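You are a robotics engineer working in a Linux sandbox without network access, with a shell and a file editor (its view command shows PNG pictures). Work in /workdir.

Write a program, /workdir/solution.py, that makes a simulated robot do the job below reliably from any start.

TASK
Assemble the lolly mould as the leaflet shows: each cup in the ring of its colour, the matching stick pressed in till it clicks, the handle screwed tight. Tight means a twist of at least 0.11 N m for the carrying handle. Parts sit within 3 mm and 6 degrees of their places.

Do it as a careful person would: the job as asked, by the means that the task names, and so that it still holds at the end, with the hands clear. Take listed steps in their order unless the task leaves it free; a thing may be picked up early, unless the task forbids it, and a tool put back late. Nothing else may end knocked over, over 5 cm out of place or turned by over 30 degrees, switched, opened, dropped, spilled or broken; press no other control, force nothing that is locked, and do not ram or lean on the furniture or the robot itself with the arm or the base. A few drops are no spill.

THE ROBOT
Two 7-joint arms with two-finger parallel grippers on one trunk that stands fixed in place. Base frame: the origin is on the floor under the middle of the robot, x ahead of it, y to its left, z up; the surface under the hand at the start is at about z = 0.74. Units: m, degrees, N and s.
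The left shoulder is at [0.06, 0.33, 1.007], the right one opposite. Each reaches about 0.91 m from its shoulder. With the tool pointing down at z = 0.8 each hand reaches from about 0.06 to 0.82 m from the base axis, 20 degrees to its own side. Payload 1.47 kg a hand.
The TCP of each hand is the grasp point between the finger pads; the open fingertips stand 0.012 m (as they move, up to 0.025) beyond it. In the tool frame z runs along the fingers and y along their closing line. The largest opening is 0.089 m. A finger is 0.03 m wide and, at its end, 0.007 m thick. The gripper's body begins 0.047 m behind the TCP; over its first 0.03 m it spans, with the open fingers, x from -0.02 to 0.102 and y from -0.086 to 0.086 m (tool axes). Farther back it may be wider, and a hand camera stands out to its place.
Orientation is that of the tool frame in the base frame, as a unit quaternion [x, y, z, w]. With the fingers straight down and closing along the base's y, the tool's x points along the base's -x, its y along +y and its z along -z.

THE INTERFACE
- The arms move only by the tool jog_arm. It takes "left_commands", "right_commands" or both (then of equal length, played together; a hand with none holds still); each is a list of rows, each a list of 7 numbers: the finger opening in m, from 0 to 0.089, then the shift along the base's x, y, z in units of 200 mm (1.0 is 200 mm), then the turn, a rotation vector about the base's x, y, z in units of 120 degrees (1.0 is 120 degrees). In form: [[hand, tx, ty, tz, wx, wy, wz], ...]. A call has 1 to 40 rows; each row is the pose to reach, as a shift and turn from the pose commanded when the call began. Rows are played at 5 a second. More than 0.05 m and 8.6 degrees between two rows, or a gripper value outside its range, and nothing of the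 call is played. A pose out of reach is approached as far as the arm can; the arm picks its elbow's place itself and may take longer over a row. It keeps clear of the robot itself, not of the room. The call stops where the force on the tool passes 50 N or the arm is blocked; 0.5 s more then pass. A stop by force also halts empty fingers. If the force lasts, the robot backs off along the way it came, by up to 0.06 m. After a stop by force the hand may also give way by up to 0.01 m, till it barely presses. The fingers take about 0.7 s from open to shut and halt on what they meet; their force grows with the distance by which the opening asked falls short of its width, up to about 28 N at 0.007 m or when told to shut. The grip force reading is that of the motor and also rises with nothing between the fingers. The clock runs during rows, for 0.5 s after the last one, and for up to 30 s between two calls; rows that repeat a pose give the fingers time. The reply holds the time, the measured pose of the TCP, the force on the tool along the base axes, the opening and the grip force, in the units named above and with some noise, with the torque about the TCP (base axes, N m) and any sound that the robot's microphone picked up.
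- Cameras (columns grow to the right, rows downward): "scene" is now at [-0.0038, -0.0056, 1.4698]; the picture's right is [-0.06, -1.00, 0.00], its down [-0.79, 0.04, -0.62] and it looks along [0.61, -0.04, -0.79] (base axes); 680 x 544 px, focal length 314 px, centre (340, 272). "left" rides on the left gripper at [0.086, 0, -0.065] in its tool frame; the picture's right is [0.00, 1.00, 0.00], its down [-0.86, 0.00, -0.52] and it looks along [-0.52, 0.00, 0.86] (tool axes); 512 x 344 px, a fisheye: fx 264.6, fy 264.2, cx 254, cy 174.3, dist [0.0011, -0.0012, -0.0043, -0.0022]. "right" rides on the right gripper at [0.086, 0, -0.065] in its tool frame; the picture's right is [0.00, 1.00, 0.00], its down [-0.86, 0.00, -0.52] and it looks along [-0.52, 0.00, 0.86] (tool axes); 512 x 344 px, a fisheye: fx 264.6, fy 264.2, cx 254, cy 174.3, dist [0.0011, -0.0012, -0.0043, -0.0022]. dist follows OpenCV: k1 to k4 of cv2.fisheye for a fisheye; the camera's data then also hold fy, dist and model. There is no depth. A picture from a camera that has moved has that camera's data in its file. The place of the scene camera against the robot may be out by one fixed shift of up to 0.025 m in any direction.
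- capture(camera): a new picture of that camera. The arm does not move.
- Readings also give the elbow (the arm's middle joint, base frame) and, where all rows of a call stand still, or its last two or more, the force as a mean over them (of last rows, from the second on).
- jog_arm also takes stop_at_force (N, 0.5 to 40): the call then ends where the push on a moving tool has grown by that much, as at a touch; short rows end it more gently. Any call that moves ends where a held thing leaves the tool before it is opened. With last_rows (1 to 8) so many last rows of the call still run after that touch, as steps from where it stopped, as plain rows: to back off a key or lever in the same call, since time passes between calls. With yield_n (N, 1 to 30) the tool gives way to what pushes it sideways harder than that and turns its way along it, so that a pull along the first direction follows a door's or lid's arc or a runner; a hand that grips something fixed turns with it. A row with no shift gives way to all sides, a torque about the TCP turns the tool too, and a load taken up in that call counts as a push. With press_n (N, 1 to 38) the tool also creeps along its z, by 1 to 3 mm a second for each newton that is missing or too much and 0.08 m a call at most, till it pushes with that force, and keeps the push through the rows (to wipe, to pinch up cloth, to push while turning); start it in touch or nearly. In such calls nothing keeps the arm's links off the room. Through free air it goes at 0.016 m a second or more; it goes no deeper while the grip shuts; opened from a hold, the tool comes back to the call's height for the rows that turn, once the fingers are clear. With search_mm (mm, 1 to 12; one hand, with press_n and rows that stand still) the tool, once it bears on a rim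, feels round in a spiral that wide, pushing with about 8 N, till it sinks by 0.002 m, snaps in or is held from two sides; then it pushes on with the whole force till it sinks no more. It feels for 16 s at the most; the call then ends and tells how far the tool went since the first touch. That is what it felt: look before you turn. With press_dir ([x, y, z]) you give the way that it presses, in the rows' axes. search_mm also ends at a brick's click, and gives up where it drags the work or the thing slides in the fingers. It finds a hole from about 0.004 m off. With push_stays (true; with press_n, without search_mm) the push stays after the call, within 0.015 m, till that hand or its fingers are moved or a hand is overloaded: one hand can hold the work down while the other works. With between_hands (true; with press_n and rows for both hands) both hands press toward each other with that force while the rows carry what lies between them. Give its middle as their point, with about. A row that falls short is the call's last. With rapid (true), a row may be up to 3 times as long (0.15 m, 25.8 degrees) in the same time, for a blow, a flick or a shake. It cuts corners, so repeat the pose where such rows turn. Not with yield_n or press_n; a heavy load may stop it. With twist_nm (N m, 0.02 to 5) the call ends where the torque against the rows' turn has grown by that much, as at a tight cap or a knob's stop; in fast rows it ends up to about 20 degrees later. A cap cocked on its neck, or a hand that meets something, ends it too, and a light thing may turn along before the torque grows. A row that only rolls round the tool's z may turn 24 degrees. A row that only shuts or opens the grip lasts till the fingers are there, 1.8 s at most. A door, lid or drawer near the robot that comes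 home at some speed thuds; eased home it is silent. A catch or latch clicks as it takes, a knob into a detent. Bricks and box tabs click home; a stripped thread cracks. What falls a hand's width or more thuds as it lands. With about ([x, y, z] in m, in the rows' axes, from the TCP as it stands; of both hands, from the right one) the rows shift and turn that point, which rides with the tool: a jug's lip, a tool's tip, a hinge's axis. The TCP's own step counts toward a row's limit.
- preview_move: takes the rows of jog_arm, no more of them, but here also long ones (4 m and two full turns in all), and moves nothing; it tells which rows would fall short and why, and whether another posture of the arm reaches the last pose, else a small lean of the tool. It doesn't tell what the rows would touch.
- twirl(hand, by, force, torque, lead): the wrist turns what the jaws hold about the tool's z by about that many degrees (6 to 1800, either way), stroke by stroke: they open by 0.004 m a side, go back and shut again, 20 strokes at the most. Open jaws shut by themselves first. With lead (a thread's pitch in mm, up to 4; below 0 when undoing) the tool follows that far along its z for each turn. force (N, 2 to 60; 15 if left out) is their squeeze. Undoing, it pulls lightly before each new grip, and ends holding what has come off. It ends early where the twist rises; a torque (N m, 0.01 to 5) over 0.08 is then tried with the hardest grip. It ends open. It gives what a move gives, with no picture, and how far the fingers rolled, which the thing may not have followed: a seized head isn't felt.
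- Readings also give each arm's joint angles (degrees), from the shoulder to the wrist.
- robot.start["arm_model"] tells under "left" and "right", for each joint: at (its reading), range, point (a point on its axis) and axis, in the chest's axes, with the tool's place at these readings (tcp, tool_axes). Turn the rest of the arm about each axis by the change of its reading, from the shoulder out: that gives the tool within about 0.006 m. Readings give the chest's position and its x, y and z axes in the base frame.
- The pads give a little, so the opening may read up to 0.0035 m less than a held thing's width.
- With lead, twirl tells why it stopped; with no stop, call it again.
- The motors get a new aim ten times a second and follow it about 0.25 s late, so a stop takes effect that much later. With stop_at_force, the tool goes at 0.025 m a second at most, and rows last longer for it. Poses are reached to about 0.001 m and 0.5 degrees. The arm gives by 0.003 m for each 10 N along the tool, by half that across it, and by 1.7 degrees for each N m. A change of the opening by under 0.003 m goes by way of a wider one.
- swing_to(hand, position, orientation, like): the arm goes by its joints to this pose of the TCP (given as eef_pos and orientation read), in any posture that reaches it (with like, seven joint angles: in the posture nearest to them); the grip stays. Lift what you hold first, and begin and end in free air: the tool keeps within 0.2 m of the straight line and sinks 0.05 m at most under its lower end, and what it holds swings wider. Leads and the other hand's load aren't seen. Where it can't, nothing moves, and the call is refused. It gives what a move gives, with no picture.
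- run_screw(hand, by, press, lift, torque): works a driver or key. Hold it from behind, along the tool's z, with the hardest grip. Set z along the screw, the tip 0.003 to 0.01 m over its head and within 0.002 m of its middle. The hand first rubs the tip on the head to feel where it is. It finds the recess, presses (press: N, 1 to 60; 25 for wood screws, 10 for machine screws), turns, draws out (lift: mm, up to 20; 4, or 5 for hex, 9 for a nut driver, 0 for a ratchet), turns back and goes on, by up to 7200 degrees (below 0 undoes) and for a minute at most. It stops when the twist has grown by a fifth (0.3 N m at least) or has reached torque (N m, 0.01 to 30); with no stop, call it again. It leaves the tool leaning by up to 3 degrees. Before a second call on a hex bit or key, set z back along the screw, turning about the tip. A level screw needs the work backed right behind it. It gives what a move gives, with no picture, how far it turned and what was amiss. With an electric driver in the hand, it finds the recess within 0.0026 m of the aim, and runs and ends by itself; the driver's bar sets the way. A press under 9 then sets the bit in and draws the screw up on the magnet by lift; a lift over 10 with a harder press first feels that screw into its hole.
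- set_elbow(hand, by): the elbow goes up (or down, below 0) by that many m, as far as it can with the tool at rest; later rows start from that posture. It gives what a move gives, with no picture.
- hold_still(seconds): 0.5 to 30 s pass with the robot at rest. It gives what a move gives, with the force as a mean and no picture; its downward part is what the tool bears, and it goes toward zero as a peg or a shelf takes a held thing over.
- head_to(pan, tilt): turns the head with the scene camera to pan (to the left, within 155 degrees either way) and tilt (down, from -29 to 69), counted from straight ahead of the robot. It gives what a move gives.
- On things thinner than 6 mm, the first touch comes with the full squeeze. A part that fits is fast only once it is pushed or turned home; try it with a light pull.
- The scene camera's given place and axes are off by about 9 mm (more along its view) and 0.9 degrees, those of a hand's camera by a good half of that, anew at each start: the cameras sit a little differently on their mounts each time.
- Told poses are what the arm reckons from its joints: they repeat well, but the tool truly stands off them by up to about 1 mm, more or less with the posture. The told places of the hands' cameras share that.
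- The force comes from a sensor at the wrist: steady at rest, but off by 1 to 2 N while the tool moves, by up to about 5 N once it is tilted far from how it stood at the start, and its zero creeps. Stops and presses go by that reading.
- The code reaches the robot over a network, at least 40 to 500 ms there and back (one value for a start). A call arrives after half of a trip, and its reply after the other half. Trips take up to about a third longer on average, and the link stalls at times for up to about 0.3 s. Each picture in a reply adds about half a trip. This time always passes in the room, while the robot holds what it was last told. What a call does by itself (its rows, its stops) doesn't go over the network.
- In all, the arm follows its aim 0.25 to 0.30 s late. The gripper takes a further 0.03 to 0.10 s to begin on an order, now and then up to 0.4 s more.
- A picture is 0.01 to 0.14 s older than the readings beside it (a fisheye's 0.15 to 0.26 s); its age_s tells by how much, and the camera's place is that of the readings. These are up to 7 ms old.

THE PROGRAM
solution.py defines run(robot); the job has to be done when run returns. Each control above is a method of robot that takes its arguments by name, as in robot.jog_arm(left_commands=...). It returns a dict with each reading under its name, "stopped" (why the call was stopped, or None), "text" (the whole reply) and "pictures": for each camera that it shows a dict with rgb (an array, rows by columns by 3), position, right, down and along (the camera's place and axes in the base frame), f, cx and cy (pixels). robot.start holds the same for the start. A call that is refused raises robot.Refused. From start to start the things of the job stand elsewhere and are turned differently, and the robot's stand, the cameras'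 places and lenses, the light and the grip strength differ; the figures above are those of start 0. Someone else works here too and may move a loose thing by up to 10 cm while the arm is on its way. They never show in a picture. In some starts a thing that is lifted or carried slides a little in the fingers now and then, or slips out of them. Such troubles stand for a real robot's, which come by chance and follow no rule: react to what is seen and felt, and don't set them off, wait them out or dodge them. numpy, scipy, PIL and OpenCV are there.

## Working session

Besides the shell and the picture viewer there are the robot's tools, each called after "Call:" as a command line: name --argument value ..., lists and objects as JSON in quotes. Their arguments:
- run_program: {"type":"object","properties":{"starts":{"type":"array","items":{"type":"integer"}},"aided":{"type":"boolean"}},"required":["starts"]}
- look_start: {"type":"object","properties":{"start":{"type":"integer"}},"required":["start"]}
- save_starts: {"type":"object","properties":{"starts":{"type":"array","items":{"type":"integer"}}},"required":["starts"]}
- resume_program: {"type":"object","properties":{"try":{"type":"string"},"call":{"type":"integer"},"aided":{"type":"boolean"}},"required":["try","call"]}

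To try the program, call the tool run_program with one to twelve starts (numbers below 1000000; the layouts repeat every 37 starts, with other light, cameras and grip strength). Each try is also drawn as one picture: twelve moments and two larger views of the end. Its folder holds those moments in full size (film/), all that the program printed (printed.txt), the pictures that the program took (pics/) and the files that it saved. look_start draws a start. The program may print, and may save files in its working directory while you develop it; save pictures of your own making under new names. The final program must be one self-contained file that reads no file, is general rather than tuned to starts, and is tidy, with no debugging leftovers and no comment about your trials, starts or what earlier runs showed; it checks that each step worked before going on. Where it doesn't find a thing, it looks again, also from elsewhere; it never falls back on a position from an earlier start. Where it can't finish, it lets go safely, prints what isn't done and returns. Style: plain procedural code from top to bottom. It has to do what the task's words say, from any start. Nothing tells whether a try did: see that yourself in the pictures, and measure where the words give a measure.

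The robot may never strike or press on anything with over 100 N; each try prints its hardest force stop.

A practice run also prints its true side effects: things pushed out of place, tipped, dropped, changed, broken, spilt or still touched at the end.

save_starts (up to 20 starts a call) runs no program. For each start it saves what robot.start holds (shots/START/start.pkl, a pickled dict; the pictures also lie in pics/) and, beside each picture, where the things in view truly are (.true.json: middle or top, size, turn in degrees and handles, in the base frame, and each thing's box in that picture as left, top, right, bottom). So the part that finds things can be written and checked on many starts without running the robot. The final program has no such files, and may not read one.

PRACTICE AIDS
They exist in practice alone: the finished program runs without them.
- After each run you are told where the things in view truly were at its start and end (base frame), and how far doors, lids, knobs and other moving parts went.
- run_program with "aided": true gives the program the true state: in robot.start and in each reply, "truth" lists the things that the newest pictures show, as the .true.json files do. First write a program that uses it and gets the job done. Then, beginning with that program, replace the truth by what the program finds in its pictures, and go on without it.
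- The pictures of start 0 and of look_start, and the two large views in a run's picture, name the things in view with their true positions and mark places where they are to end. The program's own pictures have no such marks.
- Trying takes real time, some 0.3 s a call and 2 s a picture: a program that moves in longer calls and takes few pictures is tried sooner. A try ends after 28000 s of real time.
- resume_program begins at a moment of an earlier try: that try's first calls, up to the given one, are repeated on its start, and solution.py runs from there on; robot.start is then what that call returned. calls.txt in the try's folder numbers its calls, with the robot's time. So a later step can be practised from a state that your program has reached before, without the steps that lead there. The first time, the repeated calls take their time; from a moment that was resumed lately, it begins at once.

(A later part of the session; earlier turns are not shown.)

```bash
cd /workdir && cat src/c_find.py src/d_motion.py
```

```text
# ---------------------------------------------------------------- finding things

def carve(views, low, high):
    """A lattice over a box and, for each look, the share of views that show it at each point."""
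    lattice = box_points(low, high, VOXEL).astype(np.float32)
    shares = {look: np.zeros(lattice.shape[:3], np.float32) for look in (*COLOURS, "black")}
    for k, points in enumerate(lattice):
        count = np.zeros(points.shape[:2])
        for view in views:
            pixels, seen = project(view, points)
            x, _, z = eye(view)[0]
            on_table = x + (points[..., 0] - x) * (z - TABLE_Z) / (z - points[..., 2]) > TABLE_FRONT
            count += seen
            for look, share in shares.items():
                share[k] += (seen & on_table if look == "black" else seen) * shows(view, look, pixels)
        for share in shares.values():
            share[k] /= np.maximum(count + 0.3, 2.3)
    return lattice, shares


def find_board(views):
    """The pose of the white board: the rectangle of its size that holds the most white."""
    points = box_points((0.15, -0.75, BOARD_Z), (1.1, 0.75, BOARD_Z), VOXEL)[:, :, 0]
    white, count = np.zeros((2, *points.shape[:2]), np.float32)
    for view in views:
        pixels, seen = project(view, points)
        white += seen * (shows(view, "white", pixels) - shows(view, "wood", pixels))
        count += seen
    offsets = box_points((-0.24, -0.44, 0), (0.24, 0.44, 0), VOXEL)[:, :, 0]
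    best = (-np.inf, None)
    for turn in np.arange(-12, 12.1, 0.75):
        axes = spin(np.radians(turn) * UP)
        inset = (BOARD_HALF - abs(offsets @ axes)[..., :2]).min(axis=2)
        border = np.sign(inset) * (abs(inset) < 0.025)
        score = cv2.filter2D(white / (count + 0.3), -1, border, borderType=cv2.BORDER_CONSTANT)
        if score.max() > best[0]:
            best = (score.max(), (points.reshape(-1, 3)[score.argmax()], axes))
    return best[1]


def find_stand(volume):
    """A rough pose of the stand: where six rings of the right colours lie round a circle."""
    lattice, shares = volume
    radius = np.linalg.norm(box_points((-0.032, -0.032, 0), (0.032, 0.032, 0), VOXEL)[:, :, 0], axis=2)
    band = abs(radius - 0.02) < 0.005
    ring = band / band.sum() - 0.7 * ~band / (~band).sum()
    levels = [abs(lattice[0, 0, :, 2] - BOARD_Z - z) < 0.008 for z in (CUP_SEAT - 0.002, RING_TOP - 0.006)]
    heat = {colour: np.sqrt(sum(cv2.filter2D(shares[colour][:, :, level].max(axis=2), -1, ring).clip(0)
                                for level in levels)) for colour in COLOURS}
    best = (-np.inf, None)
    for turn in range(0, 360, 5):
        axes = spin(np.radians(turn) * UP)
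        score = sum(ndimage.shift(heat[colour], -(axes @ ring_offset(colour))[:2] / VOXEL, order=1)
                    for colour in COLOURS)
        if score.max() > best[0]:
            place = lattice[:, :, 0].reshape(-1, 3)[score.argmax()]
            best = (score.max(), (np.r_[place[:2], BOARD_Z], axes))
    return best[1]


def lumps_of(volume, look, taken):
    """A lattice with the shares of one look away from the `taken` points, and the middles of its biggest lumps."""
    lattice, share = volume[0], volume[1][look]
    for point in taken:
        share = share * (np.linalg.norm(lattice - point.astype(np.float32), axis=3) > 0.024)
    lumps = ndimage.gaussian_filter(share ** 3, 0.011 / VOXEL)
    tops = np.argwhere((lumps == ndimage.maximum_filter(lumps, 9)) & (lumps > 0.04))
    tops = tops[np.argsort(-lumps[tuple(tops.T)])[:6]]
    return (lattice, share), lattice[tuple(tops.T)].astype(float)


@functools.cache
def mould(name):
    """Points in and just round a part, with weights that reward filling it and no more."""
    points = box_points((-0.03, -0.03, -0.011), (0.03, 0.03, 0.091), 0.006).reshape(-1, 3)
    depth = np.full(len(points), -np.inf)
    for _, _, profile in pieces(name):
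        half = 1000 * np.array(profile[1:-1], np.float32)
        whole = np.vstack([half, half[::-1] * np.float32([-1, 1])])
        depth = np.maximum(depth, [cv2.pointPolygonTest(whole, (np.hypot(x, y), z), True)
                                   for x, y, z in 1000 * points])
    inside, around = depth > 0, (depth < -3) & (depth > -8)
    weights = inside / inside.sum() - 0.7 * around / around.sum()
    return points[inside | around], weights[inside | around]


def lump_poses(name, volume, peak, directions):
    """For each direction, the pose in which a part best fills the lump at a peak; the best ones first."""
    if name == "handle":
        return [(peak - 0.098 * unit(direction), axes_along(direction)) for direction in directions]
    lattice, share = volume
    points, weights = mould(name)
    middle = np.average(points[:, 2], weights=weights.clip(0)) * UP
    places = peak + box_points((-0.014, -0.014, -0.021), (0.014, 0.014, 0.014), 0.007).reshape(-1, 3)
    rated = []
    for axes in map(axes_along, directions):
        cells = ((places[:, None] + (points - middle) @ axes.T - lattice[0, 0, 0]) / VOXEL).round()
        cells = cells.astype(int).clip(0, np.array(lattice.shape[:3]) - 1)
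        scores = share[cells[..., 0], cells[..., 1], cells[..., 2]] ** 2 @ weights
        rated.append((scores.max(), (places[scores.argmax()] - axes @ middle, axes)))
    return [pose for _, pose in sorted(rated, key=lambda entry: -entry[0])]


def fallen_poses(name, volume, peak, views):
    """The few poses, of any direction, in which a part at a peak best meets the pictures' edges."""
    shape, slopes = bare_pieces(name), SLOPES[kind_of(name)]
    step = 6 if name == "handle" else 20
    directions = [-UP] + [heading(turn) + slope * UP for slope in slopes for turn in range(0, 360, step)]
    if name == "handle":  # its knob is the lump, and tells nothing of its direction
        knob = fit(shape[:1], (peak - 0.098 * UP, np.eye(3)), views, (0.01, 0.01, 0.01, 0.1, 0.1, 0.1))
        directions *= bool(support(shape[:1], knob, views, slack=3) > 0.4)
        poses = [pose for pose in lump_poses(name, volume, along(knob, 0.098), directions)
                 if pose[0][2] > TABLE_Z - 0.008]
    else:
        poses = [fit(shape, pose, views, LOOSE_PLAY, reaches=(16, 11, 7))
                 for pose in lump_poses(name, volume, peak, directions)[:30]]
    return sorted(poses, key=lambda pose: -support(shape, pose, views, slack=3))[:4]


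def inset(board, points):
    """How far inside the board's edge points lie."""
    return (BOARD_HALF - abs((points - board[0]) @ board[1])[..., :2]).min(axis=-1)


def ground(board, points):
    return TABLE_Z + (BOARD_Z - TABLE_Z) * (inset(board, points) > -0.004)


def lowest(name, pose):
    """The height of a part's lowest point."""
    slant = np.hypot(*pose[1][:2, 2])
    return min(along(pose, height)[2] - radius * slant
               for *_, profile in bare_pieces(name) for radius, height in profile)


def is_upright(pose):
    return angle_between(pose[1][:, 2], UP) < 8


def is_lying(pose):
    return abs(pose[1][2, 2]) < 0.42


def shown_pieces(name, pose):
    return pieces(name) if is_upright(pose) else bare_pieces(name)


def at_rest(job, name, pose):
    """The nearest pose in which a part rests: on the ground or, if upright, in the stand or the block."""
    if not is_lying(pose):
        middle, axis = along(pose, 0.05), np.sign(pose[1][2, 2]) * UP
        pose = (middle - 0.05 * axis, axes_along(axis))
    (x, y, z), stand, kind = pose[0], job["things"]["stand"][0], kind_of(name)
    if is_upright(pose) and np.hypot(x - stand[0], y - stand[1]) < STAND_RADIUS:
        z = np.clip(z, stand[2] + HOME[kind], stand[2] + HOME[kind] + 0.006)
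    elif is_upright(pose) and kind == "stick":
        z = BLOCK_Z
    else:
        z += ground(job["board"], along(pose, 0.02)) - lowest(name, pose)
    return np.array([x, y, z]), pose[1]


def settle(job, name, pose, views):
    """A part's pose near a rough one, resting unless the pictures clearly show otherwise, and its likeness."""
    shape, resting = shown_pieces(name, pose), at_rest(job, name, pose)
    loose, resting = fit(shape, pose, views, LOOSE_PLAY), fit(shape, resting, views, resting_play(resting))
    apart = max(np.linalg.norm(along(loose, height) - along(resting, height)) for height in (0, 0.05))
    return max((resting, likeness(shape, resting, views)),
               (loose, 0.85 * ramp(apart, 0.004, 0.009) * likeness(shape, loose, views)), key=lambda entry: entry[1])


def nearest_views(views, point):
    near = [view for view in views if project(view, point)[1]]
    return sorted(near, key=lambda view: np.linalg.norm(eye(view)[0] - point))[:5]


def find_part(job, name, views, volume):
    """The best-supported pose of a cup, a stick or the handle, and its likeness.

    It is sought at its place in the stand and in those lumps of its colour that are no other known part.
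    """
    taken = [along(pose, height) for other, pose in job["things"].items() if other.split()[0] == name.split()[0]
             for height in TAKEN[kind_of(other)]]
    volume, peaks = lumps_of(volume, pieces(name)[0][0], taken)
    lumps = [(peak, near) for peak in peaks if len(near := nearest_views(views, peak)) > 1]
    home = home_pose(name, job["things"]["stand"])
    guesses = [(home, nearest_views(views, along(home, 0.04)))]
    guesses += [(lump_poses(name, volume, peak, [UP])[0], near) for peak, near in lumps]
    found = [(*settle(job, name, pose, near), near) for pose, near in guesses]
    for peak, near in lumps:
        if max(alike for _, alike, _ in found) < SURE + 0.1:
            found += [(*settle(job, name, pose, near), near) for pose in fallen_poses(name, volume, peak, near)]
    pose, alike, near = max(found, key=lambda entry: entry[1])
    again = [pose]
    if kind_of(name) == "cup" and not is_upright(pose):  # its ends look much alike
        again.append((along(pose, CUP_HEIGHT), axes_along(-pose[1][:, 2])))
    again = [fit(shown_pieces(name, rough), rough, near, LOOSE_PLAY) for rough in again]
    return max((pose, alike), *(settle(job, name, rough, near) for rough in again), key=lambda entry: entry[1])


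def resting_play(pose):
    """How far a resting thing's pose can be out: little in height, and hardly in tilt if it stands."""
    if abs(pose[1][2, 2]) > 0.99:
        return 0.01, 0.01, 0.0004, 0.3, 0.3, 10
    return 0.01, 0.01, 0.002, 2, 2, 10


# ---------------------------------------------------------------- moving the hands
# A stance is (x, y, z, swing, lean): the TCP, the bearing of the hand's camera side, and how far
# the fingers point that way instead of straight down. The closing line is always level.

def tool_pose(stance):
    out, lean = heading(stance[3]), np.radians(stance[4])
    x = np.cos(lean) * out + np.sin(lean) * UP
    z = np.sin(lean) * out - np.cos(lean) * UP
    return np.array(stance[:3], float), np.array([x, heading(stance[3] - 90), z]).T


def hand_pose(job, hand):
    readings = job["readings"]
    return (np.array(readings[hand + "_eef_pos"], float),
            Rotation.from_quat(readings[hand + "_orientation"]).as_matrix())


def outward(hand, point):
    """Bearing of a point from that hand's shoulder; the last joint is mid-range at this swing."""
    return bearing(point[:3] - SHOULDER[hand])


def hand_stance(job, hand):
    point, axes = hand_pose(job, hand)
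    joints = job["readings"][hand + "_joint angles"]
    roll = joints[6] + joints[4] * np.cos(np.radians(joints[5]))
    near = outward(hand, point) + roll * np.sign(SHOULDER[hand][1])
    swing = near + wrap(bearing(axes[:, 1]) + 90 - near)
    return np.r_[point, swing, np.degrees(np.arctan2(axes[2, 0], -axes[2, 2]))]


def at_height(stance, z):
    return np.r_[stance[:2], z, stance[3:]]


def raised(stance, by):
    return at_height(stance, stance[2] + by)


def arm_strain(hand, stance):
    """How awkward a stance is for the arm: 0 if easy, infinite if out of reach.

    The arm must be neither stretched nor folded up, and its wrist must stay bent the usual way,
    since it locks where the tool comes into line with the forearm.
    """
    point, axes = tool_pose(stance)
    tool = axes[:, 2]
    wrist = point - WRIST_BACK * tool - SHOULDER[hand]
    ahead = heading(bearing(wrist))
    wrist = wrist - WRIST_ASIDE * unit(ahead - (ahead @ tool) * tool)
    stretch = np.linalg.norm(wrist)
    turn = abs(stance[3] - outward(hand, point))
    if (stretch > LONGEST_STRETCH or np.hypot(*wrist[:2]) < NEAREST_WRIST
            or turn > WIDEST_TURN + 5 or abs(stance[4]) > STEEPEST_LEAN):
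        return np.inf
    at_wrist = np.arccos((FOREARM ** 2 + stretch ** 2 - UPPER_ARM ** 2) / (2 * FOREARM * stretch))
    slope = np.arcsin(wrist[2] / stretch) - at_wrist - np.radians(FOREARM_DIP)
    ahead, left = heading(bearing(wrist)), heading(bearing(wrist) + 90)
    bend = angle_between(tool, np.cos(slope) * ahead + np.sin(slope) * UP)
    twist = abs(bearing([tool @ (np.sin(slope) * ahead - np.cos(slope) * UP), tool @ left]))
    if bend < 10 or twist > 135:
        return np.inf
    return (ramp(stretch, LONGEST_STRETCH - 0.03, LONGEST_STRETCH) + 2 * ramp(bend, 30, 10)
            + 2 * ramp(twist, 70, 135) + (turn / WIDEST_TURN) ** 4)


def strain(hand, stance, top=TRAVEL_Z):
    """The arm's strain at a stance and on the way straight down to it from the height `top`."""
    return max(arm_strain(hand, stance), arm_strain(hand, at_height(stance, top)))


def drawn_in(hand, stance):
    """The stance, moved toward the middle of the arm's range till it is within easy reach."""
    middle = SHOULDER[hand][:2] + 0.45 * heading(outward(hand, stance))[:2]
    choices = [np.r_[stance[:2] + share * (middle - stance[:2]), stance[2:]] for share in np.linspace(0, 1, 21)]
    return next((choice for choice in choices if arm_strain(hand, choice) < 2), choices[-1])


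def vantage(hand, point, turn, lean, z):
    """A stance at height z from which the hand's camera sees the point."""
    swing = outward(hand, point) + turn
    back = (z + 0.08 - point[2]) * np.tan(np.radians(lean - 36)) + 0.086 * np.cos(np.radians(lean))
    return drawn_in(hand, np.r_[(point - back * heading(swing))[:2], z, swing, lean])


def call(job, control, **arguments):
    """Use one of the robot's controls, keep its readings and see that the load is still held."""
    reply = control(**arguments)
    job["readings"].update(reply)
    load = job["load"]
    if load and reply[load["hand"] + "_finger_gap"] < 0.4 * grip_width(load) - 0.001:
        job["load"] = None
        raise Setback(f"the {load['name']} slipped out of the fingers")
    return reply


def rows_to(job, hand, stances):
    point, axes = hand_pose(job, hand)
    return [[job["opening"][hand], *(goal[0] - point) / 0.2,
             *Rotation.from_matrix(goal[1] @ axes.T).as_rotvec(degrees=True) / 120]
            for goal in map(tool_pose, stances)]


def path(start, stops, step, turn=7.8):
    """Stances, one for each row, along straight lines from `start` through the stops."""
    stances = []
    for stop in stops:
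        change = stop - start
        count = int(max(np.linalg.norm(change[:3]) / step, np.hypot(*change[3:]) / turn) + 0.999)
        stances += [start + change * (k + 1) / count for k in range(count)]
        start = stop
    return stances


def move(job, routes, step=0.04, rest=0, **limits):
    """Take hands through their stops. Returns the last reply, with the texts of all calls."""
    paths = {hand: path(hand_stance(job, hand), stops, step) or stops[-1:] for hand, stops in routes.items()}
    length = max(map(len, paths.values())) + rest
    paths = {hand: way + way[-1:] * (length - len(way)) for hand, way in paths.items()}
    text = ""
    for rows in np.array_split(range(length), 1 + length // 22):
        commands = {hand + "_commands": rows_to(job, hand, [way[k] for k in rows])
                    for hand, way in paths.items()}
        reply = call(job, job["robot"].jog_arm, **commands, **limits)
        text += reply["text"]
        if reply["stopped"] or any(misses(job, hand, way[rows[-1]]) for hand, way in paths.items()):
            break
    return {**reply, "text": text}


def misses(job, hand, stance):
    point, axes = relative(tool_pose(stance), hand_pose(job, hand))
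    return np.linalg.norm(point) > 0.012 or Rotation.from_matrix(axes).magnitude() > np.radians(4)


def go(job, hand, stops, rest=3):
    """Move through free air and come to rest, as pictures lag behind the readings."""
    reply = move(job, {hand: stops}, rest=rest)
    if reply["stopped"] or misses(job, hand, stops[-1]):
        raise Setback(f"the {hand} hand didn't get there: {reply['stopped'] or 'out of reach'}")


def feel_down(job, hand, stance, step=0.005, force=5):
    """Go to a stance unless something is in the way. Returns the height left, and the reply."""
    reply = move(job, {hand: [stance]}, step=step, rest=1, stop_at_force=force)
    return hand_pose(job, hand)[0][2] - stance[2], reply


def set_fingers(job, hand, opening):
    """Open or shut the fingers where they are, and return the gap that they reach."""
    job["opening"][hand] = opening
    reply = call(job, job["robot"].jog_arm, **{hand + "_commands": [[opening] + [0] * 6] * 2})
    return reply[hand + "_finger_gap"]


def way_up(hand, stance):
    """The stops from a stance up to the travelling height; a stretched arm draws back as it rises."""
    top = at_height(stance, max(stance[2], TRAVEL_Z))
    if arm_strain(hand, top) < np.inf or arm_strain(hand, drawn_in(hand, top)) == np.inf:
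        return [top]
    return [at_height(stance, max(stance[2], HOVER_Z)), drawn_in(hand, top)]


def over_the_top(hand, start, stance):
    """The stops that lead from one stance to another by way of the travelling height, all within reach."""
    up, down = way_up(hand, start), way_up(hand, stance)[::-1]
    across = np.linspace(up[-1], down[0], 6)[1:-1]
    if all(arm_strain(hand, stop) < np.inf for stop in across):
        return [*up, *down, stance]
    return [*up, *(drawn_in(hand, stop) for stop in across), *down, stance]


def other_hand(hand):
    return HANDS[1 - HANDS.index(hand)]


def own_side(hand, stance):
    """A stance of the left hand, or its mirror image for the right hand."""
    side = np.sign(SHOULDER[hand][1])
    return np.array(stance) * (1, side, 1, side, 1)


def park(job, hand):
    """Take a hand to its own side, and bring the arm back into an easy posture there."""
    stance = own_side(hand, PARKED)
    if misses(job, hand, stance):
        move(job, {hand: over_the_top(hand, hand_stance(job, hand), stance)})
    if job["readings"][hand + "_joint angles"][1] > 20:  # an elbow that far round only rises on a stretched arm
        move(job, {hand: [own_side(hand, STRETCHED)]})
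        call(job, job["robot"].set_elbow, hand=hand, by=0.3)
        move(job, {hand: [stance]})
    drift = abs(np.subtract(job["readings"][hand + "_joint angles"], EASY_POSTURE))
    if misses(job, hand, stance) or drift[1:].max() > 30:
        call(job, job["robot"].swing_to, hand=hand, position=list(stance[:3]), like=EASY_POSTURE,
             orientation=list(Rotation.from_matrix(tool_pose(stance)[1]).as_quat()))


def take_turn(job, hand):
    """Clear the way for one hand, and unwind its arm if the elbow has drifted or the wrist flipped."""
    park(job, other_hand(hand))
    joints = job["readings"][hand + "_joint angles"]
    if max(abs(joints[1]), abs(joints[2])) > (100 if job["load"] else 60) or abs(joints[4]) > 140 or joints[5] < 0:
        park(job, hand)


def travel(job, hand, stance):
    go(job, hand, over_the_top(hand, hand_stance(job, hand), stance))


def can_visit(job, hand, stances):
    """Whether the arm, from its present posture, can go down to each of the stances in turn."""
    start = hand_stance(job, hand)
    stops = [stop for pair in zip([start, *stances], stances) for stop in over_the_top(hand, *pair)]
    rows = rows_to(job, hand, path(start, stops, step=0.4, turn=40))
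    reply = job["robot"].preview_move(**{hand + "_commands": rows})
    return "every row is in reach" in reply
```

```bash
cd /workdir && cat src/e_plan.py
```

```text
# ---------------------------------------------------------------- planning
# Obstacles are upright columns (x, y, radius, top), as the hand always comes straight down.
# A plan holds a part's name, the hand, the stance of the grasp, the height on the part that is
# gripped, the part's pose in the hand, the goal and the stance there.

def home_pose(name, stand):
    """Where a part is put: a cup into its ring, a stick into its cup, the handle onto its stud."""
    offset = np.zeros(3) if name == "handle" else ring_offset(name.split()[0])
    return compose(stand, (offset + HOME[kind_of(name)] * UP, np.eye(3)))


def columns(name, pose):
    if name == "stand":
        (x, y, z), rings = pose[0], [pose[0] + pose[1] @ ring_offset(colour) for colour in COLOURS]
        return ([(x, y, STAND_RADIUS, z + CUP_SEAT), (x, y, 0.04, z + RING_TOP), (x, y, 0.012, z + HUB_TOP)]
                + [(*ring[:2], 0.0234, ring[2] + RING_TOP) for ring in rings])
    slant = np.hypot(*pose[1][:2, 2])
    return [(*along(pose, height)[:2], radius, along(pose, height)[2] + radius * slant)
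            for height, radius in DISCS[kind_of(name)]]


def block_columns(board, sticks):
    """The drying block, as far as the sticks that stand in it tell of it."""
    places = [relative(board, pose)[0] for pose in sticks if is_upright(pose) and abs(pose[0][2] - BLOCK_Z) < 0.005]
    if not places:
        return []
    low, high = np.add([np.min(places, axis=0), np.max(places, axis=0)], BLOCK_MARGINS)
    points = box_points((*low[:2] + 0.01, 0), (*high[:2] - 0.01, 0), 0.016).reshape(-1, 3)
    return [(*(board[0] + board[1] @ point)[:2], 0.0125, BLOCK_Z) for point in points]


def leaflet_columns(board):
    """The leaflet, which leans behind the board."""
    return [(*(board[0] + board[1] @ (0.225 + behind, aside, 0))[:2], 0.02, TABLE_Z + 0.04 + 2 * behind)
            for behind in np.arange(0, 0.11, 0.025) for aside in np.arange(0.04, 0.46, 0.025)]


def obstacles(job, without):
    """All columns but those of the named things. They shrink with each time that no way was found."""
    found = job["block"] + leaflet_columns(job["board"]) + [
        column for name, pose in job["things"].items() if name not in without for column in columns(name, pose)]
    return np.array(found) - min(job["impasses"], 3) * np.array([0, 0, 0.003, 0.001])


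@functools.cache
def hand_points(gap):
    return np.vstack([box_points(*box, 0.008).reshape(-1, 3) for box in finger_boxes(gap)]
                     + [box_points(*box, 0.018).reshape(-1, 3) for box in BODY_BOXES])


def clearance(stance, gap, blockers):
    """The least distance between the hand and the columns; height counts fourfold."""
    origin, axes = tool_pose(stance)
    points = origin + hand_points(round(gap, 3)) @ axes.T
    headroom = points[hand_points(round(gap, 3))[:, 2] < -0.04, 2].min() - BOARD_Z
    near = blockers[np.hypot(*(blockers[:, :2] - origin[:2]).T) - blockers[:, 2] < 0.16]
    points = points[points[:, 2] < near[:, 3].max(initial=0) + 0.01]
    aside = np.hypot(points[:, :1] - near[:, 0], points[:, 1:2] - near[:, 1]) - near[:, 2]
    return np.maximum(aside, 4 * (points[:, 2:] - near[:, 3])).min(initial=headroom)


def stance_cost(hand, stance, gap, blockers, top=TRAVEL_Z):
    cost = strain(hand, stance, top) + abs(stance[4]) / 100 + (stance[4] / 55) ** 2
    if cost < np.inf:
        room = clearance(stance, gap, blockers)
        cost += 4 * ramp(room, 0.016, 0.002) ** 2 if room > 0.002 else np.inf
    return cost


def tip_drop(gap, lean):
    """How far the lowest corner of a finger lies under the TCP."""
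    return tip_reach(gap) * np.cos(np.radians(lean)) + 0.015 * abs(np.sin(np.radians(lean)))


def lowest_tcp(job, stance, gap):
    """The least height of the TCP at which the fingers, open or shut, stay off the table and the board."""
    aside, tip = gap / 2 + ROOM_TO_GRASP, tip_reach(gap)
    origin, axes = tool_pose(stance)
    points = box_points((-0.015, -aside, tip - 0.015), (0.015, aside, tip), 0.008).reshape(-1, 3) @ axes.T
    return (ground(job["board"], origin + points) + 0.002 - points[:, 2]).max()


def swings(hand, point):
    return outward(hand, point) + np.arange(-WIDEST_TURN, WIDEST_TURN + 1, 15)


def stands_on_end(pose):
    return abs(pose[1][2, 2]) > 0.99


def grasp_stance(job, name, pose, hold, swing, lean):
    """The stance that has the TCP at `hold` on a thing, with the fingers off whatever it rests on."""
    stance, width = np.r_[along(pose, hold), swing, lean], width_at(name, hold)
    if not stands_on_end(pose) and stance[2] > BOARD_Z + 0.045:
        stance[2] += max(0, tip_drop(width, lean) - 0.009 - 0.016 * pose[1][2, 2] ** 2)
    return at_height(stance, max(stance[2], lowest_tcp(job, stance, width)))


def grasp_opening(name, pose, hold, stance):
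    """The opening at which the fingers pass a thing, which may lie askew between them."""
    sine = abs(tool_pose(stance)[1][:, 1] @ pose[1][:, 2])
    return min(WIDE_OPEN, (width_at(name, hold) + 0.03 * sine) / np.sqrt(1 - sine ** 2) + ROOM_TO_GRASP)


def pinched(tool, pose, hold):
    """A thing's pose in the hand once the closing fingers have centred it and turned it square."""
    within = relative(tool, pose)
    axes = axes_along(within[1][:, 2] * (1, 0, 1))
    return along(within, hold) * (1, 0, 1) - hold * axes[:, 2], axes


def hold_cost(name, hold, held):
    """The cost of a grip by how much of the part's axis lies between the pads, and nothing wider."""
    heights, width = hold + np.arange(-0.05, 0.05, 0.001), width_at(name, hold)
    radii = np.max([np.interp(heights, *np.transpose(profile[1:-1])[::-1], left=0, right=0)
                    for *_, profile in bare_pieces(name)], axis=0)
    x, _, z = (held[0] + heights[:, None] * held[1][:, 2]).T
    between = (abs(x) < 0.014) & (z < tip_reach(width) - 0.001)
    covered = 0.001 * np.sum(between & (abs(2 * radii - width) < 0.005))
    if covered < 0.006 or (2 * radii[between] > width + 0.005).any():
        return np.inf
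    return 3 * ramp(covered, 0.014, 0.006)


def grasp_choices(job, name, pose, hand):
    """Ways to grasp a thing, each as (extra cost, hold, swing, lean); much askew only after an impasse."""
    axis, kind = pose[1][:, 2], kind_of(name)
    if stands_on_end(pose):
        sign = np.sign(axis[2])
        tips = (TIPS if sign > 0 else TIPS_UPSIDE_DOWN)[kind]
        return [(0, tips + sign * tip_drop(width_at(name, tips + sign * 0.02), lean), swing, sign * lean)
                for swing in swings(hand, pose[0]) for lean in (0, 12, 24, 36, 48)]
    out, choices = outward(hand, pose[0]), []
    for turn in range(0, 360, 15):
        askew = abs(90 - angle_between(heading(bearing(axis) + turn + 90), axis))
        if askew < (47 if job["impasses"] else 7):
            choices += [(rank + askew / 2, hold, out + wrap(bearing(axis) + turn - out), lean)
                        for rank, hold in enumerate(HOLDS[kind]) for lean in range(-45, 56, 5)]
    return choices


def is_like(stance, other):
    return (abs(stance - other) < (0.008, 0.008, 0.015, 20, 12)).all()


def grasps(job, name, pose):
    """Plans, as yet without a goal, for each grasp of a thing that has room and is within reach."""
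    if job["load"]:
        return [{**job["load"], "cost": 0, "grasp": hand_stance(job, job["load"]["hand"])}]
    blockers, found = obstacles(job, [name]), []
    top = TRAVEL_Z if abs(pose[1][2, 2]) > 0.5 else HOVER_Z
    for hand in HANDS:
        for cost, hold, swing, lean in grasp_choices(job, name, pose, hand):
            grasp = grasp_stance(job, name, pose, hold, swing, lean)
            held = pinched(tool_pose(grasp), pose, hold)
            cost += hold_cost(name, hold, held) + 8 * sum(is_like(grasp, other) for other in job["failed grasps"])
            cost += stance_cost(hand, grasp, grasp_opening(name, pose, hold, grasp), blockers, top)
            if cost < np.inf:
                found.append({"cost": cost, "name": name, "hand": hand, "grasp": grasp, "hold": hold,
                              "held": held, "misfits": 0})
    return found


def upright_lean(plan):
    """The lean of the hand at which the held part is upright."""
    axis = plan["held"][1][:, 2]
    return np.degrees(np.arctan2(axis[0], -axis[2]))


def place_stance(job, plan, goal, swing):
    """The stance at which the held part is at a goal: (point, tilt toward the camera's side)."""
    point, tilt = goal
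    lean = wrap(upright_lean(plan) - tilt)
    carried = compose(tool_pose((0, 0, 0, swing, lean)), plan["held"])
    if tilt == 0:
        return np.r_[point - carried[0], swing, lean]
    stance = np.r_[(point - along(carried, 0.04))[:2], point[2] - lowest(plan["name"], carried), swing, lean]
    return at_height(stance, max(stance[2], lowest_tcp(job, stance, grip_width(plan))))


def grip_width(plan):
    return width_at(plan["name"], plan["hold"])


def place_cost(job, plan, stance, blockers):
    if stance[2] < lowest_tcp(job, stance, grip_width(plan)) - 0.002:
        return np.inf
    return stance_cost(plan["hand"], stance, grip_width(plan) + ROOM_TO_LET_GO, blockers)


def places(job, plan, goal, blockers):
    """The few cheapest ways to set the held part down at a goal."""
    found = []
    for swing in swings(plan["hand"], goal[0]):
        stance = place_stance(job, plan, goal, swing)
        cost = place_cost(job, plan, stance, blockers)
        if goal[1] != 0:  # a lying part is easiest to stand up with its top toward the robot
            top = compose(tool_pose(stance), plan["held"])[1][:, 2]
            cost += 6 * ramp(abs(wrap(bearing(top) - 180)), 30, 120)
        if cost < np.inf:
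            found.append((cost, stance, goal))
    return sorted(found, key=lambda entry: entry[0])[:3]


def plans(job, name, pose, goals):
    """Ways to bring a part from a pose to one of the goals."""
    blockers, best, found = obstacles(job, [name]), {}, []
    for plan in grasps(job, name, pose) if goals else []:
        key = (plan["hand"], plan["hold"], round(upright_lean(plan) / 2))
        if key not in best:
            best[key] = [way for goal in goals for way in places(job, plan, goal, blockers)]
        found += [{**plan, "cost": plan["cost"] + cost + abs(place[3] - plan["grasp"][3]) / 400,
                   "place": place, "goal": goal} for cost, place, goal in best[key]]
    return found


def free_spots(job, name, radius):
    """A few level spots with room round them, within easy reach and well apart."""
    points = box_points((0.34, -0.3, 0), (0.64, 0.3, 0), 0.02).reshape(-1, 3)
    blockers = obstacles(job, [name])
    room = (np.hypot(points[:, :1] - blockers[:, 0], points[:, 1:2] - blockers[:, 1]) - blockers[:, 2]).min(axis=1)
    level = np.array([abs(inset(job["board"], point)) > radius + 0.012
                      and inset(job["board"], point) > -0.14 for point in points])
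    merit = np.minimum(room, 0.12) - 0.15 * np.hypot(points[:, 0] - 0.48, points[:, 1])
    spots = []
    for k in np.argsort(-merit):
        if level[k] and room[k] > radius + 0.025 and all(np.hypot(*(points[k] - s)[:2]) > 0.09 for s in spots):
            spots.append(points[k] + ground(job["board"], points[k]) * UP)
    return spots[:5]


def plans_home(job, name, pose):
    goal = (home_pose(name, job["things"]["stand"])[0], 0)
    return [{**plan, "cost": plan["cost"] + 3.5 * plan["misfits"], "home": True}
            for plan in plans(job, name, pose, [goal])]


def plans_standing(job, name, pose):
    """Ways to stand a part up at a spot from which it can be taken home."""
    spots = [] if kind_of(name) == "stick" else free_spots(job, name, 0.015)
    goals = [(spot, 0) for spot in spots if plans_home({**job, "load": None}, name, (spot, np.eye(3)))]
    return [{**plan, "cost": plan["cost"] + 5, "home": False} for plan in plans(job, name, pose, goals)]


def plans_lying(job, name, pose):
    """Ways to lay a part down so that it can then be taken home or stood up."""
    goals = [(spot, sign * LYING_TILT[kind_of(name)]) for spot in free_spots(job, name, 0.05) for sign in (-1, 1)]
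    afterwards, handy, found = {**job, "load": None, "impasses": 0}, {}, []
    for plan in sorted(plans(job, name, pose, goals), key=lambda plan: plan["cost"]):
        laid = compose(tool_pose(plan["place"]), plan["held"])
        key = (*plan["goal"][0], round(bearing(laid[1][:, 2]) / 10))
        if key not in handy and len(handy) < 20 and sum(handy.values()) < 3:
            onward = plans_home(afterwards, name, laid) or plans_standing(afterwards, name, laid)
            handy[key] = any(way["cost"] < 10 for way in onward)
        if handy.get(key) and not any(np.linalg.norm(laid[0] - other[0]) < 0.04 and laid[1][:, 2] @ other[1][:, 2] > 0.9
                                      for other in [pose, *job["unhandy"]]):
            found.append({**plan, "cost": plan["cost"] + 14, "home": False})
    return found


def plans_aside(job, name, pose):
    """Ways just to get a part out of a tight corner, and leave it in the open however it comes to lie."""
    spots = free_spots(job, name, 0.05)[:2] if job["impasses"] > 1 else []
    goals = [(spot, tilt) for spot in spots for tilt in (-135, -90, -45, 45, 90, 135, 180)]
    return [{**plan, "cost": plan["cost"] + 20, "home": False} for plan in plans(job, name, pose, goals)]


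def first_workable(job, found):
    """The cheapest of these plans that the arm can follow, as it is or from an easy posture, or None."""
    refused = []
    for plan in sorted(found, key=lambda plan: plan["cost"] + job["setbacks"][plan["name"]]):
        hand, stances = plan["hand"], [plan["grasp"], plan["place"]]
        course = np.r_[100 * HANDS.index(hand), plan["grasp"][3:], plan["place"][3:], 500 * plan["grasp"][:2]]
        if len(refused) < 25 and all(abs(course - other).max() > 12 for other in refused):
            take_turn(job, hand)
            if not job["load"] and not can_visit(job, hand, stances):
                park(job, hand)
            if can_visit(job, hand, stances):
                return plan
            refused.append(course)
    return None


def choose_plan(job, names):
    """A plan for one of these parts: straight home if that is easy, else by way of a better place."""
    found = []
    for planner, dearest in ((plans_home, 6), (plans_standing, 14), (plans_lying, np.inf), (plans_aside, np.inf)):
        found += [plan for name in names for plan in planner(job, name, job["things"][name])]
        plan = first_workable(job, [plan for plan in found if plan["cost"] < dearest])
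        if plan:
            return plan
    return None


def screwing_strain(hand, stand_point):
    """The arm's strain as it comes down upright over the handle on a stand at this point."""
    over = np.r_[stand_point[:2], stand_point[2] + 0.23, outward(hand, stand_point), 0]
    return arm_strain(hand, over)


def stand_spot(job):
    """The nearest spot for the stand that is firm, within reach and away from a part that can't be got at."""
    start = np.r_[job["things"]["stand"][0][:2], BOARD_Z]
    blockers = obstacles({**job, "impasses": 0}, ["stand", *job["done"]])
    stuck = job["things"].get(job["part"]) if job["impasses"] > 1 else None
    gap = np.hypot(*(along(stuck, 0.03) - start)[:2]) if stuck else 0

    def room(point):
        return (np.hypot(*(blockers[:, :2] - point[:2]).T) - blockers[:, 2]).min() - STAND_RADIUS

    for shift in sorted(box_points((-0.16, -0.16, 0), (0.16, 0.16, 0), 0.01).reshape(-1, 3), key=np.linalg.norm):
        spot, spare = start + shift, 0.012 if shift.any() else 0
        firm = (not -STAND_RADIUS - spare < inset(job["board"], spot) < 0.045 + 2 * spare
                and ground(job["board"], spot) == ground(job["board"], start))
        near = any(screwing_strain(hand, spot + spare * heading(outward(hand, spot))) < np.inf for hand in HANDS)
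        away = gap < RING_CIRCLE or np.hypot(*(along(stuck, 0.03) - spot)[:2]) > STAND_RADIUS + 0.08
        if firm and near and away and all(room(start + share * shift) >= min(room(start), 0.008)
                                          for share in (0.25, 0.5, 0.75, 1)):
            return np.r_[spot[:2], ground(job["board"], spot)]
    return None
```

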